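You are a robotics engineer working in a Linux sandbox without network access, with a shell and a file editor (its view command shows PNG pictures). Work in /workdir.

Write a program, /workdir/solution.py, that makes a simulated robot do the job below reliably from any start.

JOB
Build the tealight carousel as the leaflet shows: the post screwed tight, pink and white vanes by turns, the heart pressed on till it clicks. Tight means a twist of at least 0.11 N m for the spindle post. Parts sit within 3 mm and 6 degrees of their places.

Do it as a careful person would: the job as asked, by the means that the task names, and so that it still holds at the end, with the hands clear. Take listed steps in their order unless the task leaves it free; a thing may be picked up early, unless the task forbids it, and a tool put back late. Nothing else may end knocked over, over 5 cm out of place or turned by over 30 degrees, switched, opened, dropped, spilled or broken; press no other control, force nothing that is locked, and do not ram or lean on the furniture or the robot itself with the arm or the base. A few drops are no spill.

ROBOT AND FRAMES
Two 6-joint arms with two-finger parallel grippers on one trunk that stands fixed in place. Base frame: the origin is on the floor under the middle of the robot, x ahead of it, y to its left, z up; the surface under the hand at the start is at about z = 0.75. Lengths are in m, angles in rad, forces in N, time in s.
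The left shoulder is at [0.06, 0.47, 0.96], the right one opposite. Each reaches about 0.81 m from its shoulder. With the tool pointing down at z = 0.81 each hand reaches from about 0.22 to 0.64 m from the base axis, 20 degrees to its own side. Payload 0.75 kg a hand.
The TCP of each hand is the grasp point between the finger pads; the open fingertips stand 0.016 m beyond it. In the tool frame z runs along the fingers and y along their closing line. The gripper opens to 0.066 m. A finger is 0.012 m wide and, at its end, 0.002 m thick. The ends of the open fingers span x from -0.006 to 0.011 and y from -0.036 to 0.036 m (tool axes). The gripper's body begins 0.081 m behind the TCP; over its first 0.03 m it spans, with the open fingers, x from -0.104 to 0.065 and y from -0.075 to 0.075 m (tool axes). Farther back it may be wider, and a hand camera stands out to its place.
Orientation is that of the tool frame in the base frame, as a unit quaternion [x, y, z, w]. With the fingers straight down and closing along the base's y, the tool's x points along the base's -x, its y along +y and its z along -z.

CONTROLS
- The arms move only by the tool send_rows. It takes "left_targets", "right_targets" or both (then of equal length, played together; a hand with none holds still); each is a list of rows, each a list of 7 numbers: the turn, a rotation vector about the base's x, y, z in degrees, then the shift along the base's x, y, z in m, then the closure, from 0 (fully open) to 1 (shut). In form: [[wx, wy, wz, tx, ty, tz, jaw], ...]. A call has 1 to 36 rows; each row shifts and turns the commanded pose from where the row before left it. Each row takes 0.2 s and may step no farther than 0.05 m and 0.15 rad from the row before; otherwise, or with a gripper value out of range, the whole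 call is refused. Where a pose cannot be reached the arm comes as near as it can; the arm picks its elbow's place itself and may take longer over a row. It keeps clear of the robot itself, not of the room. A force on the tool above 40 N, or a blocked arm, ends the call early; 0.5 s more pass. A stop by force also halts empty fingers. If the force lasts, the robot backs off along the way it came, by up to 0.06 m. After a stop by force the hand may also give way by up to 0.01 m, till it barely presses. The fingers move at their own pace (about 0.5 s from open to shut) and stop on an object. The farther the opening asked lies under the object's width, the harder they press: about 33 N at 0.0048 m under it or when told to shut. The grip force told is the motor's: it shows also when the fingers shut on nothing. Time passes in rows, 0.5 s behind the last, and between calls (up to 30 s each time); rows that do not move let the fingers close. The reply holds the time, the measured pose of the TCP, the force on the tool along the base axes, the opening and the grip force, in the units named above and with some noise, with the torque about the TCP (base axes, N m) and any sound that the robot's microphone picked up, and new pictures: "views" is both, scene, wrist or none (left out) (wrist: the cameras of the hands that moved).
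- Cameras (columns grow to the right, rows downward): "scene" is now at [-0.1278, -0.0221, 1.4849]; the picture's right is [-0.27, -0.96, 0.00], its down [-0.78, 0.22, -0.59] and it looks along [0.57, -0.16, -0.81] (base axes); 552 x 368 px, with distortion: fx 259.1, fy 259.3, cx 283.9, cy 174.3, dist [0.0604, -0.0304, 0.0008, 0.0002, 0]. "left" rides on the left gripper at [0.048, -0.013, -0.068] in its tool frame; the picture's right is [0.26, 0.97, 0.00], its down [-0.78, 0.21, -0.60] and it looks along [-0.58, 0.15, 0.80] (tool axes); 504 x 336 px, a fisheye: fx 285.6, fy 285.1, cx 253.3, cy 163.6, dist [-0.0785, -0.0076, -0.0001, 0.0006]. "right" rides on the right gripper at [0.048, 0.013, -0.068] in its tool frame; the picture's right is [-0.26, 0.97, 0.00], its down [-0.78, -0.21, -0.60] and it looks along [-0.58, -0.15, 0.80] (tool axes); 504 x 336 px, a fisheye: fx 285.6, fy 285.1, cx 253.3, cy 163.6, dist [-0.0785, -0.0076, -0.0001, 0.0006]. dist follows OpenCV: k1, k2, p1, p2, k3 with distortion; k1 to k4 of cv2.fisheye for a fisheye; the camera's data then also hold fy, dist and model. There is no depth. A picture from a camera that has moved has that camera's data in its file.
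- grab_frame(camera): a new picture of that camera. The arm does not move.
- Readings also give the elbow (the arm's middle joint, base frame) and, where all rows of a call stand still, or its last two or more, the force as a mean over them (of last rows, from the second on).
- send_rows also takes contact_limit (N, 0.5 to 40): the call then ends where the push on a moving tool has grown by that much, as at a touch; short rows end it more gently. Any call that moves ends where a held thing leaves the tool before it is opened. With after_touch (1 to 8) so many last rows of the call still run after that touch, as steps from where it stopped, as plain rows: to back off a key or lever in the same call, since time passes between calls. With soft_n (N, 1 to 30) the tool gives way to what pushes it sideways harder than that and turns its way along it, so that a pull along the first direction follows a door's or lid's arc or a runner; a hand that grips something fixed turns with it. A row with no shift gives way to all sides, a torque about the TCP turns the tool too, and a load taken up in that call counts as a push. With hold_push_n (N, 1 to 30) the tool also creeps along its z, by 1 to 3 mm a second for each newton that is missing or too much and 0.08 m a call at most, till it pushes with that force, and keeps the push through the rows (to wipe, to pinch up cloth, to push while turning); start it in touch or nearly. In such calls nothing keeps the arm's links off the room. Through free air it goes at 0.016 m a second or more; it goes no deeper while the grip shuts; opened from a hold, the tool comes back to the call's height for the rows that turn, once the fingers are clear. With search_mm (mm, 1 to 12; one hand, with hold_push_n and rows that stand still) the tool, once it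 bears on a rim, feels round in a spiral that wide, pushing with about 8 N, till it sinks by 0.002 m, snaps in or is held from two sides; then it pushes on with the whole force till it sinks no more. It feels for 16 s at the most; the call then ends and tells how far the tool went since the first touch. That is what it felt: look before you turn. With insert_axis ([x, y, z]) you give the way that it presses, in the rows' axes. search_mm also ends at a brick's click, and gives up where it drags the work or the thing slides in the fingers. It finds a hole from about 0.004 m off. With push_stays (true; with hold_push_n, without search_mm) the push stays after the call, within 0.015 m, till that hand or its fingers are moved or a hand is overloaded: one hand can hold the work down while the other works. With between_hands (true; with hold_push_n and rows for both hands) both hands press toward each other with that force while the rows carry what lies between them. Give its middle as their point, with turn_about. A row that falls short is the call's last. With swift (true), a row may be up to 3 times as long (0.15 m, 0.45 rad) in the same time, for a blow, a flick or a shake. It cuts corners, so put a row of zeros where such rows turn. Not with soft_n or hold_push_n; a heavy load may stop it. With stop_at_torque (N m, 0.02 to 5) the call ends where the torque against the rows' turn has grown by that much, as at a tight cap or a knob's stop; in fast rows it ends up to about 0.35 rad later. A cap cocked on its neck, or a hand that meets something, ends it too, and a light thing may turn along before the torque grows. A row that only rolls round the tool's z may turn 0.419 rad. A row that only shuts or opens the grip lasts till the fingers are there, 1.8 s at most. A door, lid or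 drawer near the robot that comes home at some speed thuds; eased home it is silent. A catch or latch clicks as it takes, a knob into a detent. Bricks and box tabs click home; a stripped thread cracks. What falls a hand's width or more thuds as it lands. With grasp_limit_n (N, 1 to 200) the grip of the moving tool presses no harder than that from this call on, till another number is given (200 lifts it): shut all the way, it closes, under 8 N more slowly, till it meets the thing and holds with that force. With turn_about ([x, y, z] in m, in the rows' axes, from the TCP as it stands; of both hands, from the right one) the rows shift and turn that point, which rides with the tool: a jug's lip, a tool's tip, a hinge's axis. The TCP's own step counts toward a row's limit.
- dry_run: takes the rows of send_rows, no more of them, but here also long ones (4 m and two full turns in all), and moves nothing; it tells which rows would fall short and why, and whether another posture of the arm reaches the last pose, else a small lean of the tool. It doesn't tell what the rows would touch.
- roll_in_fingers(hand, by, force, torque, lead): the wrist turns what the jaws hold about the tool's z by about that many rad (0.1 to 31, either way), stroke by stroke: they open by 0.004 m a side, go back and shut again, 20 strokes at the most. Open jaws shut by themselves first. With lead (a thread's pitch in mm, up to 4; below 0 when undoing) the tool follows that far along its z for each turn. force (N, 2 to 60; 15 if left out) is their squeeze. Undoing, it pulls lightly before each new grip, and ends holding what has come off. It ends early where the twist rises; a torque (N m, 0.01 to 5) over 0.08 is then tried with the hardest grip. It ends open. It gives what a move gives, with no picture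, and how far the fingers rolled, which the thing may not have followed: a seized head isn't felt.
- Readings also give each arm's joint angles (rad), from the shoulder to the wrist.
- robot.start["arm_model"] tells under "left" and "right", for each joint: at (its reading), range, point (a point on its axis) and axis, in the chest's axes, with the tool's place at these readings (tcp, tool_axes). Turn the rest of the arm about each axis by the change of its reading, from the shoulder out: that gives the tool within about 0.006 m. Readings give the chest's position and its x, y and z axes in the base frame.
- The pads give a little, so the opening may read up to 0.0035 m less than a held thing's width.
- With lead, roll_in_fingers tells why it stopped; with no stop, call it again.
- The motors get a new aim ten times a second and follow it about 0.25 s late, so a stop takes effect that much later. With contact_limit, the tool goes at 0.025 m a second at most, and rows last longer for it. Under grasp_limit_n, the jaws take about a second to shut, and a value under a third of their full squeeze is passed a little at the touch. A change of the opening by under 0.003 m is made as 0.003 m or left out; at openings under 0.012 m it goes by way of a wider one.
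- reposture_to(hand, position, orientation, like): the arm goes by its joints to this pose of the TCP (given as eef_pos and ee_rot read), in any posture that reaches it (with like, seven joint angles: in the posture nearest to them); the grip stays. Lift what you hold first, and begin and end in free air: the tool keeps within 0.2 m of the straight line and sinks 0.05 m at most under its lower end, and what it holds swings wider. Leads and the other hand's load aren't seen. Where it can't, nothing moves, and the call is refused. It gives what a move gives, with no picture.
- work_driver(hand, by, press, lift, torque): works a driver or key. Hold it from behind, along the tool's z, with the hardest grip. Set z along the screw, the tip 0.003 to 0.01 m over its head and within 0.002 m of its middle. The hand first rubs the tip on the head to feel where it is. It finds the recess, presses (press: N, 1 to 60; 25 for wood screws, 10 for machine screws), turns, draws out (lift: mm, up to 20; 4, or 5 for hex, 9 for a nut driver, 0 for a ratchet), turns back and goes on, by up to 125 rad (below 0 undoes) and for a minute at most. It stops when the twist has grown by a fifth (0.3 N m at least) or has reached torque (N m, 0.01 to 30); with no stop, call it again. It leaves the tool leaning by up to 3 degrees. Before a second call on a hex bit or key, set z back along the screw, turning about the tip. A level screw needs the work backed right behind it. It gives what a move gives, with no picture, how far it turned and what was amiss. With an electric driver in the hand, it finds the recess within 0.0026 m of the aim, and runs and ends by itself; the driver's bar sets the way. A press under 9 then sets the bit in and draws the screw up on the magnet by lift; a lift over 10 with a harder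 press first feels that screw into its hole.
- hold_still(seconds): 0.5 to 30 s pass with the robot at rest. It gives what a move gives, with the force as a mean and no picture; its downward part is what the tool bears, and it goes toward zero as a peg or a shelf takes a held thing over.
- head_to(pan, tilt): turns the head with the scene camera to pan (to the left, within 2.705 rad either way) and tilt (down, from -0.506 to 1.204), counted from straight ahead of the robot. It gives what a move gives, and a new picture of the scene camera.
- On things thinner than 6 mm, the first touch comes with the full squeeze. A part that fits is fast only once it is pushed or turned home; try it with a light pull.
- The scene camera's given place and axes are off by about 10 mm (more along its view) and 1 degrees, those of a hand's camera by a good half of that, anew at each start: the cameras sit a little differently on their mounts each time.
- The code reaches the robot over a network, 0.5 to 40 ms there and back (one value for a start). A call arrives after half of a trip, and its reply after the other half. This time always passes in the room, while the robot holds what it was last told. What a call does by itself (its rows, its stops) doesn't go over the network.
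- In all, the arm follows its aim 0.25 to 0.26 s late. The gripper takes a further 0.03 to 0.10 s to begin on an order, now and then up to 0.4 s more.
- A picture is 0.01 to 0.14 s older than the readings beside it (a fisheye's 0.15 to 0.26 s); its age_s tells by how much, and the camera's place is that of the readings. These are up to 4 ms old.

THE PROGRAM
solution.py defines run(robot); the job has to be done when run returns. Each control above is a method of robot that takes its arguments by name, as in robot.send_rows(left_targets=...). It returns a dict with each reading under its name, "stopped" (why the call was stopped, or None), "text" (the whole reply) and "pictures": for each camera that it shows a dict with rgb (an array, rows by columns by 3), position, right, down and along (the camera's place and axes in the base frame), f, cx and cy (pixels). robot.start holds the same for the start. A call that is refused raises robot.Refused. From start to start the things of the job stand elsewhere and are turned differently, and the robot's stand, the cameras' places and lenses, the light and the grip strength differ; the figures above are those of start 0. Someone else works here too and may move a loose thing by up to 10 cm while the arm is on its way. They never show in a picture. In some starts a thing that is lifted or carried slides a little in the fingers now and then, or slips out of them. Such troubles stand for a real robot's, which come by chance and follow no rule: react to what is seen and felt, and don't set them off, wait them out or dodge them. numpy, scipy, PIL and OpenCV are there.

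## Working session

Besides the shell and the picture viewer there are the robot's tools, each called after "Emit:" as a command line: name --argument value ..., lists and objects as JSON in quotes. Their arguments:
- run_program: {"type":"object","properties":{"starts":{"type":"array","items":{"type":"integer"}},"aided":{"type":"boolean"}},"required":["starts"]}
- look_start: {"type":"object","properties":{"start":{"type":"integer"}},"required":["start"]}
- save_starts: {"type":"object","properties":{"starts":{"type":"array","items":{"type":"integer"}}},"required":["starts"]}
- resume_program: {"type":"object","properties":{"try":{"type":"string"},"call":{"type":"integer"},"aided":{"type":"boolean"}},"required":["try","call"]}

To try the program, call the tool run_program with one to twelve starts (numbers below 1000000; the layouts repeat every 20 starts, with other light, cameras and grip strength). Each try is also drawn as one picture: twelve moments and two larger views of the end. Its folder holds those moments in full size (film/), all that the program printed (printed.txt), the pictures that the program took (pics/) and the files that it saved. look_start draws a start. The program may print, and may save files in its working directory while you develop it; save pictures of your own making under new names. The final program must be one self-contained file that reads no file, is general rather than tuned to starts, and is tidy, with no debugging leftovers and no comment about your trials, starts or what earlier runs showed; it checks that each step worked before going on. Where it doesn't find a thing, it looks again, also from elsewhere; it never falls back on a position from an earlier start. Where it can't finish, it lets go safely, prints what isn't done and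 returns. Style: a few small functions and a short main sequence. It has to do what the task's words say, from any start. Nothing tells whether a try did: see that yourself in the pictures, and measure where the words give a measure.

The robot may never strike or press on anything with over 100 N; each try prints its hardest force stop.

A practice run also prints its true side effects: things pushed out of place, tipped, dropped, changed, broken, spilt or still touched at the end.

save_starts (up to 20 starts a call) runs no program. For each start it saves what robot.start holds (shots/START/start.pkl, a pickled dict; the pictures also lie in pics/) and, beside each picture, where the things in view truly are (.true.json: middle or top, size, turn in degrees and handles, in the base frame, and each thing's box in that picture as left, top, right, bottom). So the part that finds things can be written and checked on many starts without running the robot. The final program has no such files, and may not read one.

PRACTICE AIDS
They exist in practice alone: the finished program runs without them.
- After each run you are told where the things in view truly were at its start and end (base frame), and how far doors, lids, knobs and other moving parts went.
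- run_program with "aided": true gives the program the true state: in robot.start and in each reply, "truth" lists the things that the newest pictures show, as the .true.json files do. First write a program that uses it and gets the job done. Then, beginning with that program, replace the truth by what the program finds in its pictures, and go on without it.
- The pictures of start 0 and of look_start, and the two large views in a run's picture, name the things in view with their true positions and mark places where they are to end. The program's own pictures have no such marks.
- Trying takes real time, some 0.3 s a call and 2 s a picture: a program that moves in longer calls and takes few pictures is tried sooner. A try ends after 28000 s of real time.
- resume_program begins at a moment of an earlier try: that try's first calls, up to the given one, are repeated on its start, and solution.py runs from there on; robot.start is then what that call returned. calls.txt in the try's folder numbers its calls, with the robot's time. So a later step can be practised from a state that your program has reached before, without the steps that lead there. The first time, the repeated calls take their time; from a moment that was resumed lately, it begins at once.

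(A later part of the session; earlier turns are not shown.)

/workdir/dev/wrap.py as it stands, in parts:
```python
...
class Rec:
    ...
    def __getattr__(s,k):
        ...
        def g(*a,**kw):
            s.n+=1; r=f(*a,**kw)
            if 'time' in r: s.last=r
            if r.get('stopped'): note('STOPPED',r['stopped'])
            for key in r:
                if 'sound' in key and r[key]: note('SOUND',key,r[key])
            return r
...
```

Emit:
run_program --starts '[41,42,44,45]' --aided true

```text
start 41: the program ran to its end; ended at 926 s after 412 calls; force stops 0; side effects: none; picture: runs/033_start41/film.png
truly, at the start (base frame, m): pink tealight middle [0.353, 0.184, 0.77], turned -138.0 degrees; pink tealight middle [0.387, 0.061, 0.77], turned -32.0 degrees; pink tealight middle [0.375, -0.016, 0.77], turned 121.0 degrees; pink tealight middle [0.335, -0.115, 0.766], turned -76.0 degrees; rotor hub middle [0.394, -0.226, 0.768], turned -92.0 degrees; pink vane middle [0.54, -0.14, 0.77], turned 167.0 degrees; white vane middle [0.508, 0.171, 0.77], turned -157.0 degrees; pink vane middle [0.539, 0.346, 0.77], turned 68.0 degrees; white vane middle [0.506, -0.197, 0.78], turned 0.0 degrees; pink vane middle [0.528, -0.288, 0.766], turned -132.0 degrees; white vane middle [0.431, 0.377, 0.77], turned -156.0 degrees; spindle post middle [0.63, 0.185, 0.828], turned -90.0 degrees; heart finial middle [0.665, -0.281, 0.767], turned 36.0 degrees; carousel kit board middle [0.52, 0.035, 0.764], turned -90.0 degrees; carousel plinth middle [0.54, 0.035, 0.775], turned -90.0 degrees
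truly, at the end (base frame, m): pink tealight middle [0.353, 0.184, 0.77], turned -138.0 degrees; pink tealight middle [0.387, 0.061, 0.77], turned -32.0 degrees; pink tealight middle [0.375, -0.016, 0.77], turned 121.0 degrees; pink tealight middle [0.334, -0.115, 0.766], turned -77.0 degrees; rotor hub middle [0.539, 0.036, 0.887], turned 35.0 degrees; pink vane middle [0.54, -0.14, 0.77], turned 167.0 degrees; white vane middle [0.508, 0.171, 0.77], turned -157.0 degrees; pink vane middle [0.539, 0.346, 0.77], turned 69.0 degrees; white vane middle [0.506, -0.197, 0.78], turned 0.0 degrees; pink vane middle [0.528, -0.288, 0.766], turned -132.0 degrees; white vane middle [0.431, 0.377, 0.77], turned -156.0 degrees; spindle post middle [0.54, 0.036, 0.849], turned -116.0 degrees; heart finial middle [0.54, 0.036, 0.925], turned 89.0 degrees
Starting over with the post screwed tight: the fingers do not hold the post
The carousel is built.

start 42: the program ran to its end; ended at 1042 s after 448 calls; force stops 0; side effects: none; picture: runs/033_start42/film.png
truly, at the start (base frame, m): pink tealight middle [0.386, 0.167, 0.77], turned 127.0 degrees; pink tealight middle [0.321, 0.097, 0.77], turned 47.0 degrees; pink tealight middle [0.308, -0.006, 0.77], turned -117.0 degrees; pink tealight middle [0.334, -0.153, 0.77], turned 81.0 degrees; rotor hub middle [0.646, -0.256, 0.767], turned 55.0 degrees; pink vane middle [0.448, -0.106, 0.77], turned 151.0 degrees; white vane middle [0.478, 0.155, 0.77], turned 169.0 degrees; pink vane middle [0.417, 0.296, 0.769], turned -169.0 degrees; white vane middle [0.456, -0.197, 0.78], turned 0.0 degrees; pink vane middle [0.524, -0.292, 0.77], turned -119.0 degrees; white vane middle [0.554, 0.342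, 0.77], turned -139.0 degrees; spindle post middle [0.58, 0.185, 0.828], turned -90.0 degrees; heart finial middle [0.328, -0.07, 0.767], turned -169.0 degrees; carousel kit board middle [0.47, 0.035, 0.764], turned -90.0 degrees; carousel plinth middle [0.49, 0.035, 0.775], turned -90.0 degrees
truly, at the end (base frame, m): pink tealight middle [0.386, 0.167, 0.77], turned 127.0 degrees; pink tealight middle [0.321, 0.097, 0.77], turned 47.0 degrees; pink tealight middle [0.308, -0.006, 0.77], turned -117.0 degrees; pink tealight middle [0.334, -0.153, 0.77], turned 81.0 degrees; rotor hub middle [0.491, 0.035, 0.887], turned 79.0 degrees; pink vane middle [0.449, -0.106, 0.77], turned 152.0 degrees; white vane middle [0.478, 0.154, 0.77], turned 170.0 degrees; pink vane middle [0.417, 0.297, 0.769], turned -170.0 degrees; white vane middle [0.456, -0.197, 0.78], turned 0.0 degrees; pink vane middle [0.524, -0.292, 0.77], turned -119.0 degrees; white vane middle [0.554, 0.342, 0.77], turned -139.0 degrees; spindle post middle [0.491, 0.035, 0.849], turned -100.0 degrees; heart finial middle [0.491, 0.035, 0.923], turned 89.0 degrees
Starting over with the post screwed tight: the fingers do not hold the post
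Starting over with the post screwed tight: the fingers do not hold the post
The carousel is built.

start 44: the program ran to its end; ended at 3349 s after 1597 calls; force stops 1, the hardest at 43 N; side effects: none; picture: runs/033_start44/film.png
truly, at the start (base frame, m): pink tealight middle [0.334, 0.235, 0.77], turned -172.0 degrees; pink tealight middle [0.333, 0.152, 0.77], turned -169.0 degrees; pink tealight middle [0.309, 0.037, 0.77], turned 23.0 degrees; pink tealight middle [0.313, -0.032, 0.77], turned -48.0 degrees; rotor hub middle [0.557, -0.218, 0.768], turned -90.0 degrees; pink vane middle [0.493, -0.062, 0.77], turned 37.0 degrees; white vane middle [0.511, 0.235, 0.77], turned -158.0 degrees; pink vane middle [0.459, 0.323, 0.775], turned 164.0 degrees; white vane middle [0.456, -0.147, 0.78], turned 0.0 degrees; pink vane middle [0.375, -0.248, 0.766], turned 55.0 degrees; white vane middle [0.573, 0.337, 0.77], turned -75.0 degrees; spindle post middle [0.58, 0.235, 0.828], turned -90.0 degrees; heart finial middle [0.353, -0.127, 0.767], turned -156.0 degrees; carousel plinth middle [0.49, 0.085, 0.775], turned -90.0 degrees; carousel kit board middle [0.47, 0.085, 0.764], turned -90.0 degrees
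truly, at the end (base frame, m): pink tealight middle [0.528, 0.047, 0.786], turned -124.0 degrees; pink tealight middle [0.452, 0.124, 0.786], turned -146.0 degrees; pink tealight middle [0.452, 0.048, 0.786], turned 32.0 degrees; pink tealight middle [0.528, 0.123, 0.786], turned -5.0 degrees; rotor hub middle [0.49, 0.086, 0.887], turned 173.0 degrees; pink vane middle [0.433, 0.092, 0.895], turned 173.0 degrees; white vane middle [0.467, 0.138, 0.895], turned 113.0 degrees; pink vane middle [0.524, 0.131, 0.896], turned 53.0 degrees; white vane middle [0.456, 0.04, 0.896], turned -127.0 degrees; pink vane middle [0.513, 0.033, 0.897], turned -67.0 degrees; white vane middle [0.547, 0.079, 0.897], turned -7.0 degrees; spindle post middle [0.49, 0.085, 0.849], turned -112.0 degrees; heart finial middle [0.49, 0.085, 0.923], turned 90.0 degrees
Starting over with the post screwed tight: the fingers do not hold the post
Starting over with a pink vane in the hub: no vane is in reach to turn the rotor by
Starting over with a white vane in the hub: the white vane is not where it should be
Starting over with a white vane in the hub: the right arm was stopped in row 5 (right hand): the force on the tool passed its limit at 43 N (the readings are from after the stop); the commanded pose is now the measured one
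Starting over with a white vane in the hub: the white vane is not where it should be
Starting over with a white vane in the hub: the white vane is not where it should be
Starting over with a white vane in the hub: the white vane is not where it should be
Starting over with a white vane in the hub: the right arm was stopped in row 10 (right hand): the held thing left the tool; the commanded pose is now the measured one
The carousel is built.

start 45: the program ran to its end; ended at 2645 s after 1229 calls; force stops 0; side effects: none; picture: runs/033_start45/film.png
truly, at the start (base frame, m): pink tealight middle [0.339, 0.154, 0.77], turned 87.0 degrees; pink tealight middle [0.35, 0.08, 0.77], turned -90.0 degrees; pink tealight middle [0.317, 0.015, 0.77], turned -30.0 degrees; pink tealight middle [0.309, -0.126, 0.77], turned -156.0 degrees; rotor hub middle [0.57, -0.294, 0.768], turned -153.0 degrees; pink vane middle [0.537, -0.124, 0.77], turned -5.0 degrees; white vane middle [0.437, 0.179, 0.77], turned 8.0 degrees; pink vane middle [0.456, 0.267, 0.78], turned 0.0 degrees; white vane middle [0.456, -0.197, 0.78], turned 0.0 degrees; pink vane middle [0.375, -0.263, 0.77], turned -112.0 degrees; white vane middle [0.557, 0.322, 0.77], turned -165.0 degrees; spindle post middle [0.58, 0.185, 0.828], turned -90.0 degrees; heart finial middle [0.467, -0.107, 0.767], turned -94.0 degrees; carousel plinth middle [0.49, 0.035, 0.775], turned -90.0 degrees; carousel kit board middle [0.47, 0.035, 0.764], turned -90.0 degrees; carousel leaflet middle [0.761, 0.005, 0.883], turned -91.0 degrees
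truly, at the end (base frame, m): pink tealight middle [0.453, -0.002, 0.786], turned 126.0 degrees; pink tealight middle [0.528, 0.073, 0.786], turned -53.0 degrees; pink tealight middle [0.452, 0.074, 0.786], turned -24.0 degrees; pink tealight middle [0.528, -0.002, 0.786], turned -116.0 degrees; rotor hub middle [0.442, 0.161, 0.776], turned 26.0 degrees; pink vane middle [0.389, 0.137, 0.78], turned -156.0 degrees; white vane middle [0.36, 0.354, 0.77], turned 139.0 degrees; pink vane middle [0.473, 0.376, 0.77], turned 12.0 degrees; white vane middle [0.456, -0.197, 0.78], turned 0.0 degrees; pink vane middle [0.375, -0.263, 0.77], turned -112.0 degrees; white vane middle [0.558, 0.322, 0.77], turned -164.0 degrees; spindle post middle [0.491, 0.036, 0.849], turned -96.0 degrees; heart finial middle [0.467, -0.107, 0.767], turned -94.0 degrees
Starting over with a pink vane in the hub: the pink vane is not where it should be
Starting over with a pink vane in the hub: the pink vane or the hub is not where it should be
Starting over with a pink vane in the hub: the hub is not where it should be
Starting over with a pink vane in the hub: the hub is not where it should be
Starting over with a pink vane in the hub: the hub is not where it should be
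Starting over with a pink vane in the hub: the hub is not where it should be
Starting over with a pink vane in the hub: the hub is not where it should be
Starting over with a pink vane in the hub: the hub is not where it should be
Starting over with a pink vane in the hub: the hub is not where it should be
Starting over with a pink vane in the hub: the hub is not where it should be
Starting over with a pink vane in the hub: the hub is not where it should be
Starting over with a pink vane in the hub: the hub is not where it should be
Starting over with a pink vane in the hub: the hub is not where it should be
Starting over with a pink vane in the hub: the hub is not where it should be
Starting over with a pink vane in the hub: the hub is not where it should be
Starting over with a pink vane in the hub: the hub is not where it should be
Not done: a pink vane in the hub; a pink vane in the hub; a white vane in the hub; a white vane in the hub; a white vane in the hub; the heart pressed on
```

```bash
cd /workdir && for s in 41 42 44; do echo == $s; grep -a -A40 "STEP the heart" runs/033_start$s/log.txt | grep -a -v "trim\|fit " | cut -c1-330 | head -30; done
```

```text
== 41
[304 730s 962r] STEP the heart pressed on
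[304 730s 962r] plan heart right False 56 gap 0.0534 roll 0 [ 113.25 -299.24   10.06] 94 [  83.59 -263.8     9.14] 94
[317 756s 989r] gripped heart right 0.0414 0.0424 33.1 [-0.58 -1.35 -0.73 -1.19  9.94  0.05]
[325 771s 1016r]   laying [  0.54   0.43   1.81  10.55 -12.03   4.4 ] [1.6 1.4 0.5]
[331 782s 1030r] CHECKPOINT laid
[331 782s 1030r] plan heart right False 37 gap 0.0268 roll 0 [  84.26 -262.95    9.82] 94 [-111.68 -130.57    9.14] 94
[342 801s 1054r] gripped heart right 0.0147 0.0158 33.1 [ 0.04 -0.66 -0.19 -2.51 -4.45  0.21]
[349 815s 1077r]   laying [  0.24  -1.27   0.64   2.79   2.62 -12.49] [ 5.6  8.1 -2.2]
[355 827s 1091r] CHECKPOINT laid
[355 827s 1091r] plan heart left True 35 gap 0.0268 roll 0 [-111.8  -131.84    9.24] 94 [  0.07   1.47 153.53] 0
== 42
[364 888s 1106r] STEP the heart pressed on
[364 888s 1107r] plan heart right False 53 gap 0.0534 roll 0 [-157.72 -125.23    7.76] 93 [-109.17 -123.67    9.14] 94
[377 914s 1135r] gripped heart right 0.0414 0.0424 33.0 [-0.61  0.85 -0.12 -1.44  0.47 -6.56]
[382 924s 1154r]   laying [-2.57 -2.69  1.29 -7.34  6.25  0.76] [-3.  -1.8 -1.1]
[388 934s 1167r] CHECKPOINT laid
[388 934s 1167r] plan heart left True 33 gap 0.0268 roll 0 [-111.96 -126.53    8.94] 94 [  0.53   0.87 153.6 ] 0
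[403 964s 1200r] gripped heart left 0.0152 0.0158 33.2 [ 0.84 -0.52  0.54  3.12 -3.48 -2.01]
[409 981s 1224r]   miss [-0.33 -0.1   4.7   0.52  0.57 -0.22]
[412 986s 1230r] CHECKPOINT aligned
[413 987s 1233r]     lower [ 0.63 -0.17  1.78] [ 1.8 -3.7  2.1]
[414 988s 1235r]     lower [ 1.31 -0.89  1.93] [ 1.  -1.8  5.3]
[415 990s 1237r]     lower [ 0.99 -0.79  1.72] [ 0.7 -3.1  4.1]
== 44
[1551 3264s 3700r] STEP the heart pressed on
[1551 3264s 3700r] plan heart left True 35 gap 0.0268 roll 0 [-128.88 -231.67    8.77] 93 [  0.55  -0.23 153.31] 0
[1563 3287s 3723r] gripped heart left 0.0149 0.0158 32.8 [ -0.4   -0.65  -0.05  -2.83 -13.2    1.29]
[1569 3304s 3751r]   miss [1.76 1.07 3.1  0.44 1.16 1.3 ]
[1575 3312s 3766r]   miss [ 0.16 -0.17 -0.45 -0.03  0.88  0.54]
[1575 3312s 3766r] CHECKPOINT aligned
[1576 3314s 3769r]     lower [-0.18  0.15  0.18] [-0.7  2.4  0.7]
[1577 3315s 3772r]     lower [ 0.19 -0.03  1.25] [-0.1  2.5  0.9]
[1578 3317s 3774r]     lower [ 0.29 -0.1   0.83] [ 1.9 -1.5  0.6]
[1579 3318s 3776r]     lower [ 0.53 -0.18  1.12] [ 1.5 -2.5 -0.6]
[1580 3319s 3780r]   miss [ 0.6   0.13  0.86 -0.27  1.1   1.42]
[1580 3319s 3780r] CHECKPOINT heart set
[1581 3320s 3782r]   press 2 [-0.62 -0.73 32.48] [3.94, -4.68, 2.56] ['stops so far: 1, the hardest at 43 N'] ['stopped', 'text', 'time', 'chest position', 'chest axes', 'head pan, tilt', 'stops so far', 'truth', 'pictures']
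[1582 3322s 3785r]   press 5 [-1.03 -0.72 30.86] [3.77, -2.69, 4.84] ['stops so far: 1, the hardest at 43 N'] ['stopped', 'text', 'time', 'chest position', 'chest axes', 'head pan, tilt', 'stops so far', 'truth', 'pictures']
[1583 3323s 3788r]   press 9 [-1.06 -0.93 25.54] [7.22, -5.93, 6.25] ['stops so far: 1, the hardest at 43 N'] ['stopped', 'text', 'time', 'chest position', 'chest axes', 'head pan, tilt', 'stops so far', 'truth', 'pictures']
[1584 3324s 3791r]   press 13 [-0.59 -0.3  24.04] [7.35, -7.75, 14.53] ['heard: snap', 'stops so far: 1, the hardest at 43 N'] ['stopped', 'text', 'time', 'chest position', 'chest axes', 'head pan, tilt', 'heard', 'stops so far', 'truth', 'pictures']
[1585 3325s 3795r]   press 17 [-0.51 -0.29 24.04] [5.32, -5.79, 19.78] ['stops so far: 1, the hardest at 43 N'] ['stopped', 'text', 'time', 'chest position', 'chest axes', 'head pan, tilt', 'stops so far', 'truth', 'pictures']
[1586 3326s 3798r]   press 21 [-0.41 -0.18 23.92] [3.02, -3.57, 23.82] ['stops so far: 1, the hardest at 43 N'] ['stopped', 'text', 'time', 'chest position', 'chest axes', 'head pan, tilt', 'stops so far', 'truth', 'pictures']
[1587 3327s 3801r]   press 25 [-0.44 -0.26 23.82] [4.98, -4.43, 27.68] ['stops so far: 1, the hardest at 43 N'] ['stopped', 'text', 'time', 'chest position', 'chest axes', 'head pan, tilt', 'stops so far', 'truth', 'pictures']
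[1588 3328s 3803r]   press 29 [-0.51 -0.35 23.21] [3.65, -2.99, 30.74] ['stops so far: 1, the hardest at 43 N'] ['stopped', 'text', 'time', 'chest position', 'chest axes', 'head pan, tilt', 'stops so far', 'truth', 'pictures']
```

```bash
cd /workdir && for s in 41 42 44; do echo == $s; sed -n '/STEP the heart/,$p' runs/033_start$s/log.txt | grep -a "lower\|miss\|press\|  heart\|feel\|fit " | sed 's/\[.stopped.*//; s/stops so far.*//' | cut -c1-260 | tail -22; done
```

```text
== 41
[392 894s 1180r]     lower [-0.85  0.05  1.54] [ 1.7 -0.7  1.2]
[393 895s 1182r]     lower [-0.85 -0.05  1.54] [-4.3  4.9 -0.2]
[394 896s 1184r]     lower [-0.71 -0.58 -0.5 ] [ 2.8 -3.6  0.2]
[395 897s 1188r]    fit 067 hub sup 0.84 n 327 [ 0.06  0.07 -0.05] [ 0.   0.  -0.1] sd [0.11 0.16 0.14]
[395 897s 1188r]    fit 068 heart sup 0.83 n 186 [-0.04 -0.06 -0.25] [-0.2  0.3 -0.4] sd [0.17 0.18 0.16]
[395 897s 1188r]   miss [-0.88 -0.63 -0.72 -1.09  0.11 -1.03]
[396 899s 1190r]   press 2 [ 0.86  0.74 32.34] [0.82, 1.08, 2.21] [] 
[397 900s 1192r]   press 5 [ 0.98  0.58 28.06] [3.3, -1.59, 5.06] [] 
[398 901s 1194r]   press 9 [ 1.22  0.38 25.09] [4.37, -3.48, 9.79] [] 
[399 902s 1197r]   press 13 [ 0.81  0.33 24.39] [3.15, -1.49, 13.83] ['heard: snap'] 
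[400 903s 1199r]   press 17 [ 0.76  0.19 24.28] [4.36, -4.68, 18.87] [] 
[401 904s 1202r]   press 21 [ 2.26  1.01 16.44] [6.61, -7.16, 19.3] [] 
[402 905s 1205r]   press 25 [ 2.31  0.92 16.23] [5.21, -5.28, 25.76] [] 
[403 907s 1207r]   press 29 [ 2.3   0.71 16.03] [3.93, -3.65, 30.36] [] 
[404 907s 1210r]    fit 069 hub sup 0.83 n 252 [-0.31  0.84 -0.54] [ 0.1 -0.8  0.3] sd [0.16 0.15 0.15]
[404 907s 1210r]    fit 070 heart sup 0.71 n 173 [1.93 0.4  8.3 ] [ 0.7 -0.7 -0.9] sd [0.25 0.29 0.17]
[404 907s 1211r]   miss [ 0.21 -0.22 -9.24  0.21  1.25 -2.31]
[404 907s 1211r]   heart [([0.539, 0.036, 0.923], 89.0, 0)] [([0.539, 0.036, 0.887], 35.0, 1)] [([0.539, 0.036, 0.849], -116.0, 0)] [([0.54, 0.036, 0.775], -90.0, 0)]
[408 913s 1220r]    fit 071 hub sup 0.88 n 420 [-0.08 -0.8   0.3 ] [-0.5 -0.1  0. ] sd [0.12 0.11 0.12]
[408 913s 1220r]    fit 072 heart sup 0.77 n 189 [ 0.51  0.63 -0.05] [0.5 0.2 0.3] sd [0.18 0.13 0.18]
[408 913s 1220r]   miss [ 0.41 -0.4  -8.22  0.71  1.28 -2.09]
[408 913s 1220r]   heart [([0.54, 0.036, 0.925], 89.0, 0)] [([0.539, 0.036, 0.887], 35.0, 1)] [([0.54, 0.036, 0.849], -116.0, 0)] [([0.54, 0.036, 0.775], -90.0, 0)]
== 42
[427 1006s 1265r]     lower [ 0.33 -0.73  1.97] [ 0.6 -0.1  0.5]
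[428 1008s 1267r]     lower [ 0.61 -1.18  1.59] [ 3.1 -6.7  2.9]
[430 1013s 1277r]     feel ['the left tool went since the first touch: [-0.0002, 0.0, -0.0127]', 'stopped in row 3 (left hand): it sank and bears again, or is held from two sides; the commanded pose is now the measured one'] [ 0.1 -3.6  2. ]
[431 1014s 1280r]    fit 062 hub sup 0.86 n 312 [ 0.19 -0.53 -0.15] [-0.3 -0.1 -0.1] sd [0.13 0.16 0.14]
[431 1014s 1280r]    fit 063 heart sup 0.71 n 168 [ 0.14 -0.12 -0.28] [-0.1  0.  -0. ] sd [0.19 0.22 0.19]
[431 1014s 1280r]   miss [ 0.05 -0.79 -8.68  0.72 -0.2  -0.28]
[432 1015s 1283r]   press 2 [-0.51 -1.   25.4 ] [-1.89, 2.46, 5.16] [] 
[433 1016s 1285r]   press 5 [-0.48 -1.04 25.11] [-2.57, 3.36, 8.65] [] 
[434 1017s 1288r]   press 9 [-0.82 -0.77 24.19] [-2.28, 2.39, 12.26] ['heard: snap'] 
[435 1018s 1290r]   press 13 [-0.82 -0.75 24.28] [-4.64, 6.71, 15.94] [] 
[436 1020s 1292r]   press 17 [-0.75 -0.38 20.84] [-2.18, 4.19, 17.93] [] 
[437 1021s 1293r]   press 21 [-1.35  0.1  15.14] [-3.01, 6.71, 20.14] [] 
[438 1022s 1295r]   press 25 [-1.3  -0.04 15.04] [0.24, 0.79, 27.73] [] 
[439 1023s 1297r]   press 29 [-1.26  0.07 14.85] [-1.55, 3.8, 30.3] [] 
[440 1024s 1300r]    fit 064 hub sup 0.79 n 288 [-0.32 -0.36 -0.35] [0.6 0.2 0.1] sd [0.14 0.15 0.18]
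[440 1024s 1301r]    fit 065 heart sup 0.62 n 180 [ 0.76 -0.22  8.81] [-0.3 -0.4  1. ] sd [0.27 0.54 0.23]
[440 1024s 1301r]   miss [ -0.09  -0.24 -10.07   0.85  -0.02  -0.17]
[440 1024s 1301r]   heart [([0.49, 0.035, 0.923], 89.0, 0)] [([0.491, 0.035, 0.887], 79.0, 0)] [([0.49, 0.035, 0.849], -100.0, 0)] [([0.49, 0.035, 0.775], -90.0, 0)]
[444 1029s 1310r]    fit 066 hub sup 0.91 n 420 [0.1  0.12 0.19] [ 0.4 -0.2 -0.6] sd [0.13 0.13 0.13]
[444 1029s 1311r]    fit 067 heart sup 0.78 n 211 [-0.05  0.42  0.44] [-0.3  0.   0.2] sd [0.18 0.14 0.2 ]
[444 1029s 1311r]   miss [  0.11   0.02 -10.     0.26   0.03   0.03]
[444 1029s 1311r]   heart [([0.491, 0.035, 0.923], 89.0, 0)] [([0.491, 0.035, 0.887], 79.0, 0)] [([0.491, 0.035, 0.849], -100.0, 0)] [([0.491, 0.035, 0.775], -90.0, 0)]
== 44
[1577 3315s 3772r]     lower [ 0.19 -0.03  1.25] [-0.1  2.5  0.9]
[1578 3317s 3774r]     lower [ 0.29 -0.1   0.83] [ 1.9 -1.5  0.6]
[1579 3318s 3776r]     lower [ 0.53 -0.18  1.12] [ 1.5 -2.5 -0.6]
[1580 3319s 3780r]    fit 321 hub sup 0.90 n 79 [ 0.05 -0.17  0.13] [ 0.3 -0.2 -0.4] sd [0.14 0.29 0.25]
[1580 3319s 3780r]    fit 322 heart sup 0.82 n 147 [ 0.09 -0.02 -0.13] [-0.1 -0.1  0.1] sd [0.18 0.23 0.15]
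[1580 3319s 3780r]   miss [ 0.6   0.13  0.86 -0.27  1.1   1.42]
[1581 3320s 3782r]   press 2 [-0.62 -0.73 32.48] [3.94, -4.68, 2.56] ['
[1582 3322s 3785r]   press 5 [-1.03 -0.72 30.86] [3.77, -2.69, 4.84] ['
[1583 3323s 3788r]   press 9 [-1.06 -0.93 25.54] [7.22, -5.93, 6.25] ['
[1584 3324s 3791r]   press 13 [-0.59 -0.3  24.04] [7.35, -7.75, 14.53] ['heard: snap', '
[1585 3325s 3795r]   press 17 [-0.51 -0.29 24.04] [5.32, -5.79, 19.78] ['
[1586 3326s 3798r]   press 21 [-0.41 -0.18 23.92] [3.02, -3.57, 23.82] ['
[1587 3327s 3801r]   press 25 [-0.44 -0.26 23.82] [4.98, -4.43, 27.68] ['
[1588 3328s 3803r]   press 29 [-0.51 -0.35 23.21] [3.65, -2.99, 30.74] ['
[1589 3329s 3807r]    fit 323 hub sup 0.77 n 73 [-0.67  0.09 -0.06] [-0.  -0.8  0.3] sd [0.17 0.33 0.4 ]
[1589 3329s 3807r]    fit 324 heart sup 0.74 n 141 [ 0.2  -0.24  0.69] [ 0.2  0.2 -0.1] sd [0.23 0.25 0.15]
[1589 3329s 3807r]   miss [  1.39   0.26 -10.16  -0.82   2.23   0.93]
[1589 3329s 3807r]   heart [([0.49, 0.086, 0.923], 90.0, 0)] [([0.49, 0.086, 0.887], 173.0, 2)] [([0.49, 0.085, 0.849], -112.0, 0)] [([0.49, 0.085, 0.775], -90.0, 0)]
[1593 3335s 3820r]    fit 325 hub sup 0.94 n 97 [ 0.1   0.31 -0.47] [-0.9 -0.1  0.7] sd [0.2  0.19 0.21]
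[1593 3335s 3820r]    fit 326 heart sup 0.82 n 176 [ 0.39 -0.61  0.91] [ 1.3 -0.2 -0.3] sd [0.21 0.16 0.15]
[1593 3335s 3820r]   miss [ 1.53 -0.6  -9.52  0.45  1.86  0.24]
[1593 3335s 3820r]   heart [([0.49, 0.085, 0.923], 90.0, 0)] [([0.49, 0.086, 0.887], 173.0, 1)] [([0.49, 0.085, 0.849], -112.0, 0)] [([0.49, 0.085, 0.775], -90.0, 0)]
```

View /workdir/runs/033_start44/film.png

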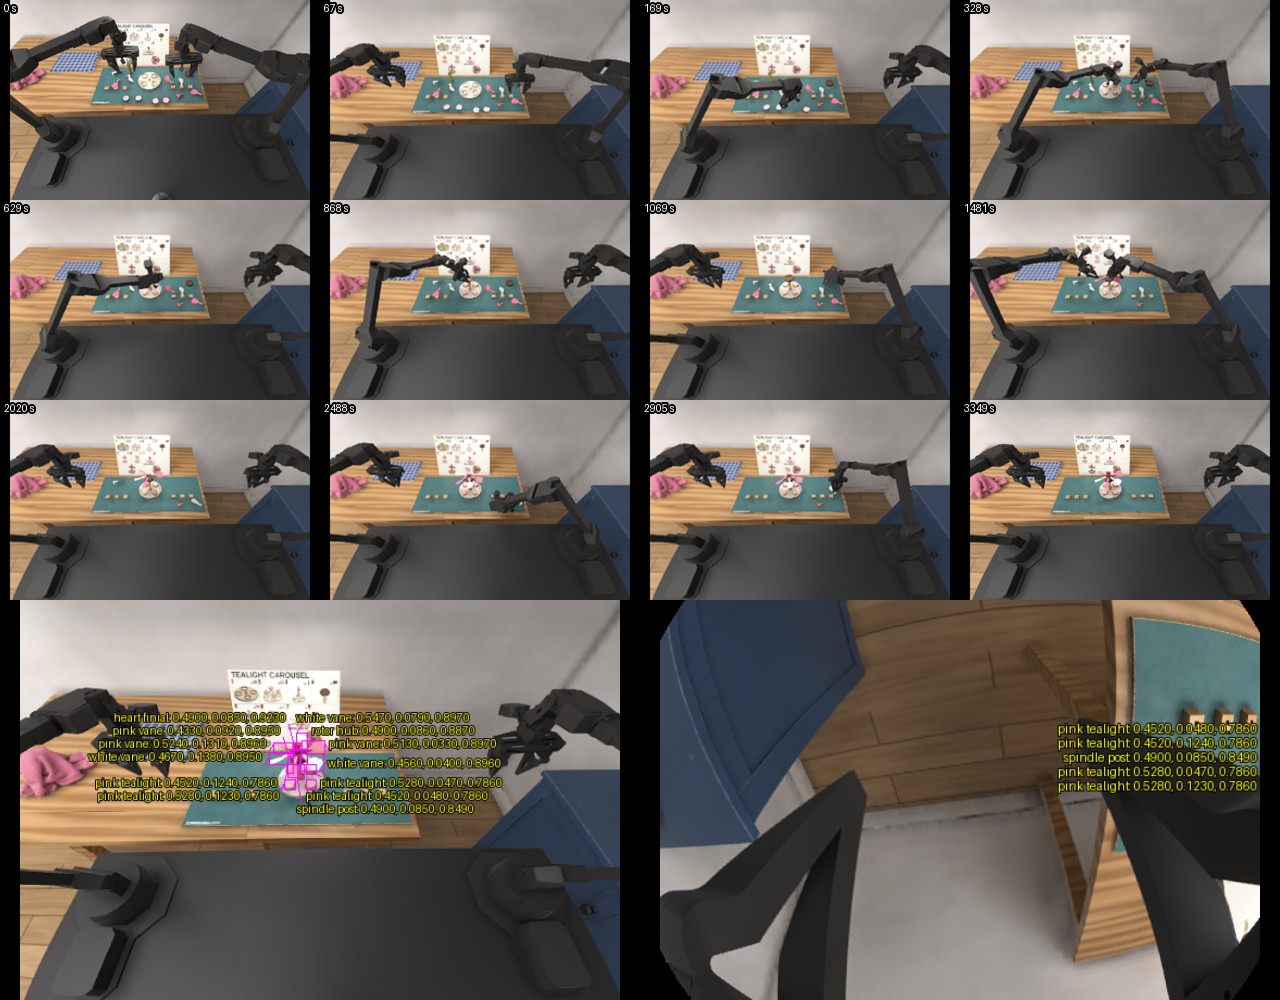

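```bash
cd /workdir && sed -i "s/if 'sound' in key and r\[key\]/if 'heard' in key and r[key]/" dev/wrap.py && ls runs/033_start41 | head -30; sed -n '403,412p' runs/033_start41/calls.txt | cut -c1-400; echo; for s in 41 42 44 45; do echo == $s; grep -a "TROUBLE\|STEP\|STOPPED" runs/033_start$s/log.txt | sed 's/Traceback.*//; s/ [A-Za-z_ ]*File.*//' | cut -c1-150 | head -34; done
```

```text
calls.txt
ck_120.pkl
ck_161.pkl
ck_261.pkl
ck_289.pkl
ck_297.pkl
ck_304.pkl
ck_331.pkl
ck_355.pkl
ck_389.pkl
ck_395.pkl
ck_41.pkl
ck_66.pkl
ck_72.pkl
film
film.png
fits
log.txt
pics
printed.txt
solution.py
403 906.6 s send_rows
404 907.3 s send_rows
405 909.2 s send_rows
406 910.1 s send_rows
407 912.5 s send_rows
408 913.2 s send_rows
409 914.5 s send_rows
410 921.1 s send_rows
411 921.9 s send_rows
412 925.8 s send_rows

== 41
[41 80s 87r] STEP room round the plinth
[41 80s 96r] STEP the post on its stud
[72 146s 168r] STEP the post screwed tight
[120 282s 351r] TROUBLE the fingers do not hold the post 
[161 362s 435r] STEP the post screwed tight
[261 653s 858r] STEP the hub on the spindle
[304 730s 962r] STEP the heart pressed on
== 42
[41 78s 90r] STEP room round the plinth
[41 78s 98r] STEP the post on its stud
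[87 168s 199r] STEP the post screwed tight
[112 237s 275r] TROUBLE the fingers do not hold the post 
[153 313s 375r] STEP the post screwed tight
[208 491s 577r] TROUBLE the fingers do not hold the post 
[249 570s 680r] STEP the post screwed tight
[328 827s 1015r] STEP the hub on the spindle
[364 888s 1106r] STEP the heart pressed on
[430 1013s 1277r] STOPPED stopped in row 3 (left hand): it sank and bears again, or is held from two sides; the commanded pose is now the measured one
== 44
[41 81s 101r] STEP a tealight in its ring
[77 158s 180r] STEP a tealight in its ring
[115 225s 247r] STEP a tealight in its ring
[142 274s 308r] STEP a tealight in its ring
[184 346s 385r] STEP room round the plinth
[184 346s 388r] STEP the post on its stud
[217 407s 469r] STEP the post screwed tight
[299 681s 878r] TROUBLE the fingers do not hold the post 
[340 762s 980r] STEP the post screwed tight
[402 964s 1305r] STEP the hub on the spindle
[433 1023s 1381r] STEP a pink vane in the hub
[502 1149s 1508r] STEP a pink vane in the hub
[511 1170s 1526r] TROUBLE no vane is in reach to turn the rotor by 
[551 1248s 1612r] STEP a pink vane in the hub
[597 1346s 1718r] STOPPED stopped in row 3 (left hand): it sank and bears again, or is held from two sides; the commanded pose is now the measured one
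[601 1351s 1727r] STEP a pink vane in the hub
[666 1506s 1887r] STEP a white vane in the hub
[755 1670s 2065r] STOPPED stopped in row 3 (left hand): it sank and bears again, or is held from two sides; the commanded pose is now the measured one
[759 1676s 2073r] STEP a white vane in the hub
[798 1760s 2155r] TROUBLE the white vane is not where it should be 
[838 1837s 2236r] STEP a white vane in the hub
[904 1960s 2364r] STOPPED stopped in row 5 (right hand): the force on the tool passed its limit at 43 N (the readings are from after the stop); the co
[904 1960s 2364r] TROUBLE the right arm was stopped in row 5 (right hand): the force on the tool passed its limit at 43 N (the readings are from after
[947 2062s 2482r] STEP a white vane in the hub
[995 2172s 2576r] TROUBLE the white vane is not where it should be 
[1035 2264s 2679r] STEP a white vane in the hub
[1096 2412s 2833r] STEP a white vane in the hub
[1242 2672s 3082r] TROUBLE the white vane is not where it should be 
[1282 2754s 3152r] STEP a white vane in the hub
[1381 2934s 3327r] TROUBLE the white vane is not where it should be 
[1421 3014s 3409r] STEP a white vane in the hub
[1461 3090s 3486r] STOPPED stopped in row 10 (right hand): the held thing left the tool; the commanded pose is now the measured one
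[1461 3090s 3486r] TROUBLE the right arm was stopped in row 10 (right hand): the held thing left the tool; the commanded pose is now the measured one 
[1500 3169s 3563r] STEP a white vane in the hub
== 45
[41 81s 105r] STEP a tealight in its ring
[69 150s 168r] STEP a tealight in its ring
[92 196s 214r] STEP a tealight in its ring
[118 244s 269r] STEP a tealight in its ring
[152 303s 346r] STEP room round the plinth
[176 358s 409r] STEP the post on its stud
[203 405s 474r] STEP the post screwed tight
[346 851s 1187r] STEP the hub on the spindle
[385 922s 1288r] STEP a pink vane in the hub
[444 1034s 1414r] STEP a pink vane in the hub
[471 1087s 1469r] TROUBLE the pink vane is not where it should be 
[510 1164s 1547r] STEP a pink vane in the hub
[648 1439s 1834r] STOPPED stopped in row 3 (left hand): it sank and bears again, or is held from two sides; the commanded pose is now the measured one
[655 1449s 1859r] TROUBLE the pink vane or the hub is not where it should be 
[709 1552s 1966r] TROUBLE the hub is not where it should be 
[749 1636s 2041r] TROUBLE the hub is not where it should be 
[790 1737s 2130r] TROUBLE the hub is not where it should be 
[828 1810s 2199r] TROUBLE the hub is not where it should be 
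[869 1898s 2275r] TROUBLE the hub is not where it should be 
[909 1979s 2356r] TROUBLE the hub is not where it should be 
[947 2053s 2430r] TROUBLE the hub is not where it should be 
[988 2140s 2498r] TROUBLE the hub is not where it should be 
[1028 2220s 2568r] TROUBLE the hub is not where it should be 
[1068 2306s 2645r] TROUBLE the hub is not where it should be 
[1108 2401s 2732r] TROUBLE the hub is not where it should be 
[1146 2481s 2809r] TROUBLE the hub is not where it should be 
[1186 2560s 2887r] TROUBLE the hub is not where it should be 
[1226 2639s 2952r] TROUBLE the hub is not where it should be 
```

```bash
cd /workdir && for s in 41 42 44 45; do echo == $s; grep -a "stroke\|SCREWED\|do not hold" runs/033_start$s/log.txt | sed 's/Traceback.*//' | cut -c1-150 | awk 'NR%4==1 || /TROUBLE|SCREWED| 18 /' ; done
```

```text
== 41
[82 165s 187r]   stroke 7 7.3 [-0.48  0.36 28.93] 0.0243 [([0.54, 0.035, 0.857], -116.0, 0)] [([0.54, 0.035, 0.775], -90.0, 0)]
[100 222s 263r]   stroke 7 8.4 [ 0.17  0.27 27.4 ] 0.0243 [([0.54, 0.035, 0.855], 168.0, 0)] [([0.54, 0.035, 0.775], -90.0, 0)]
[120 282s 351r] TROUBLE the fingers do not hold the post 
[183 430s 521r]   stroke 7 8.6 [ 0.08  0.37 25.75] 0.0243 [([0.54, 0.035, 0.853], 123.0, 0)] [([0.54, 0.035, 0.775], -90.0, 0)]
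[203 490s 604r]   stroke 7 9.0 [ 0.37  0.65 24.05] 0.0243 [([0.54, 0.035, 0.851], 51.0, 0)] [([0.54, 0.035, 0.775], -90.0, 0)]
[225 552s 711r]   stroke 7 8.6 [ 0.46  0.54 23.19] 0.0245 [([0.54, 0.035, 0.849], -30.0, 0)] [([0.54, 0.035, 0.775], -90.0, 0)]
[243 609s 796r]   stroke 7 8.4 [ 0.45  0.52 21.42] 0.0243 [([0.54, 0.035, 0.849], -104.0, 0)] [([0.54, 0.035, 0.775], -90.0, 0)]
[254 639s 838r]   stroke 18 16.0 [ 0.6   0.77 21.16] 0.0242 [([0.54, 0.035, 0.849], -104.0, 0)] [([0.54, 0.035, 0.775], -90.0, 0)]
[258 647s 849r]   stroke 18 15.2 [ 0.6   0.77 21.16] 0.024 [([0.54, 0.035, 0.849], -116.0, 0)] [([0.54, 0.035, 0.775], -90.0, 0)]
[261 653s 858r] SCREWED [([0.54, 0.035, 0.849], -116.0, 0)] [([0.54, 0.035, 0.775], -90.0, 0)]
== 42
[97 187s 213r]   stroke 7 8.1 [ 0.1   0.37 29.4 ] 0.0244 [([0.49, 0.035, 0.857], -99.0, 0)] [([0.49, 0.035, 0.775], -90.0, 0)]
[112 237s 275r] TROUBLE the fingers do not hold the post 
[164 356s 407r]   stroke 7 7.9 [ 0.28  0.31 28.09] 0.0244 [([0.49, 0.035, 0.855], -93.0, 0)] [([0.49, 0.035, 0.775], -90.0, 0)]
[186 424s 495r]   stroke 7 8.1 [ 0.42  0.27 26.36] 0.0244 [([0.49, 0.035, 0.854], 153.0, 0)] [([0.49, 0.035, 0.775], -90.0, 0)]
[208 491s 577r] TROUBLE the fingers do not hold the post 
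[273 655s 773r]   stroke 7 8.6 [ 0.59  0.1  24.78] 0.0241 [([0.491, 0.035, 0.851], 49.0, 0)] [([0.491, 0.035, 0.775], -90.0, 0)]
[292 718s 867r]   stroke 7 8.5 [ 0.51  0.12 23.19] 0.0244 [([0.491, 0.035, 0.849], -49.0, 0)] [([0.491, 0.035, 0.775], -90.0, 0)]
[311 782s 949r]   stroke 7 9.1 [ 0.63  0.21 21.69] 0.0244 [([0.49, 0.035, 0.849], -91.0, 0)] [([0.49, 0.035, 0.776], -90.0, 0)]
[321 811s 992r]   stroke 18 16.2 [ 0.45  0.08 21.77] 0.0241 [([0.49, 0.035, 0.849], -91.0, 0)] [([0.49, 0.035, 0.775], -90.0, 0)]
[325 820s 1006r]   stroke 18 15.8 [ 0.45  0.08 21.77] 0.0241 [([0.49, 0.035, 0.849], -100.0, 0)] [([0.49, 0.035, 0.775], -90.0, 0)]
[328 827s 1015r] SCREWED [([0.49, 0.035, 0.849], -100.0, 0)] [([0.49, 0.035, 0.775], -90.0, 0)]
== 44
[226 424s 487r]   stroke 7 8.2 [-0.23  0.5  29.19] 0.0245 [([0.49, 0.085, 0.857], -112.0, 0)] [([0.49, 0.085, 0.775], -90.0, 0)]
[246 493s 591r]   stroke 7 8.4 [ 0.2  0.5 27.6] 0.0242 [([0.49, 0.085, 0.855], 138.0, 0)] [([0.49, 0.085, 0.775], -90.0, 0)]
[268 564s 696r]   stroke 7 8.7 [ 0.32  0.52 25.95] 0.0245 [([0.49, 0.085, 0.853], 24.0, 0)] [([0.49, 0.085, 0.775], -90.0, 0)]
[287 632s 805r]   stroke 7 5.7 [ 0.41  0.48 24.39] 0.0245 [([0.49, 0.085, 0.852], -89.0, 0)] [([0.49, 0.085, 0.775], -90.0, 0)]
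[299 681s 878r] TROUBLE the fingers do not hold the post 
[351 793s 1012r]   stroke 7 8.2 [ 0.26  0.57 23.2 ] 0.0245 [([0.49, 0.085, 0.851], -69.0, 0)] [([0.49, 0.085, 0.775], -90.0, 0)]
[370 861s 1145r]   stroke 7 8.4 [ 0.58  0.66 21.7 ] 0.0242 [([0.49, 0.085, 0.849], -102.0, 0)] [([0.49, 0.085, 0.775], -90.0, 0)]
[391 932s 1254r]   stroke 7 9.0 [ 0.52  0.47 21.73] 0.0242 [([0.49, 0.085, 0.849], -106.0, 0)] [([0.49, 0.085, 0.775], -90.0, 0)]
[395 946s 1278r]   stroke 18 15.3 [ 0.52  0.47 21.73] 0.0242 [([0.49, 0.085, 0.849], -111.0, 0)] [([0.49, 0.085, 0.775], -90.0, 0)]
[399 957s 1295r]   stroke 18 15.4 [ 0.52  0.47 21.73] 0.024 [([0.49, 0.085, 0.849], -112.0, 0)] [([0.49, 0.085, 0.775], -90.0, 0)]
[402 964s 1305r] SCREWED [([0.49, 0.085, 0.849], -112.0, 0)] [([0.49, 0.085, 0.775], -90.0, 0)]
== 45
[213 424s 494r]   stroke 7 6.9 [-0.36  0.14 29.04] 0.0246 [([0.49, 0.036, 0.857], -96.0, 0)] [([0.49, 0.036, 0.775], -90.0, 0)]
[233 490s 590r]   stroke 7 7.0 [ 0.29  0.27 27.23] 0.0244 [([0.49, 0.036, 0.855], 160.0, 0)] [([0.49, 0.036, 0.775], -90.0, 0)]
[251 552s 686r]   stroke 7 6.7 [ 0.25  0.44 25.53] 0.0246 [([0.49, 0.036, 0.853], 62.0, 0)] [([0.49, 0.036, 0.775], -90.0, 0)]
[272 618s 790r]   stroke 7 6.0 [ 0.33  0.2  24.11] 0.0246 [([0.49, 0.036, 0.852], -28.0, 0)] [([0.49, 0.036, 0.775], -90.0, 0)]
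[295 688s 896r]   stroke 7 6.2 [ 0.31  0.25 22.62] 0.0246 [([0.49, 0.036, 0.85], -117.0, 0)] [([0.49, 0.036, 0.775], -90.0, 0)]
[314 753s 1014r]   stroke 7 6.2 [ 0.38  0.25 21.32] 0.0246 [([0.49, 0.036, 0.849], -83.0, 0)] [([0.49, 0.036, 0.775], -90.0, 0)]
[333 818s 1125r]   stroke 7 5.4 [ 0.4   0.3  21.21] 0.0244 [([0.49, 0.036, 0.849], -86.0, 0)] [([0.49, 0.036, 0.775], -90.0, 0)]
[339 835s 1157r]   stroke 18 17.7 [ 0.4   0.3  21.21] 0.0242 [([0.49, 0.036, 0.849], -86.0, 0)] [([0.49, 0.036, 0.775], -90.0, 0)]
[343 845s 1175r]   stroke 18 17.9 [ 0.4   0.3  21.21] 0.0239 [([0.49, 0.036, 0.849], -96.0, 0)] [([0.49, 0.036, 0.775], -90.0, 0)]
[346 851s 1187r] SCREWED [([0.49, 0.036, 0.849], -96.0, 0)] [([0.49, 0.036, 0.775], -90.0, 0)]
```

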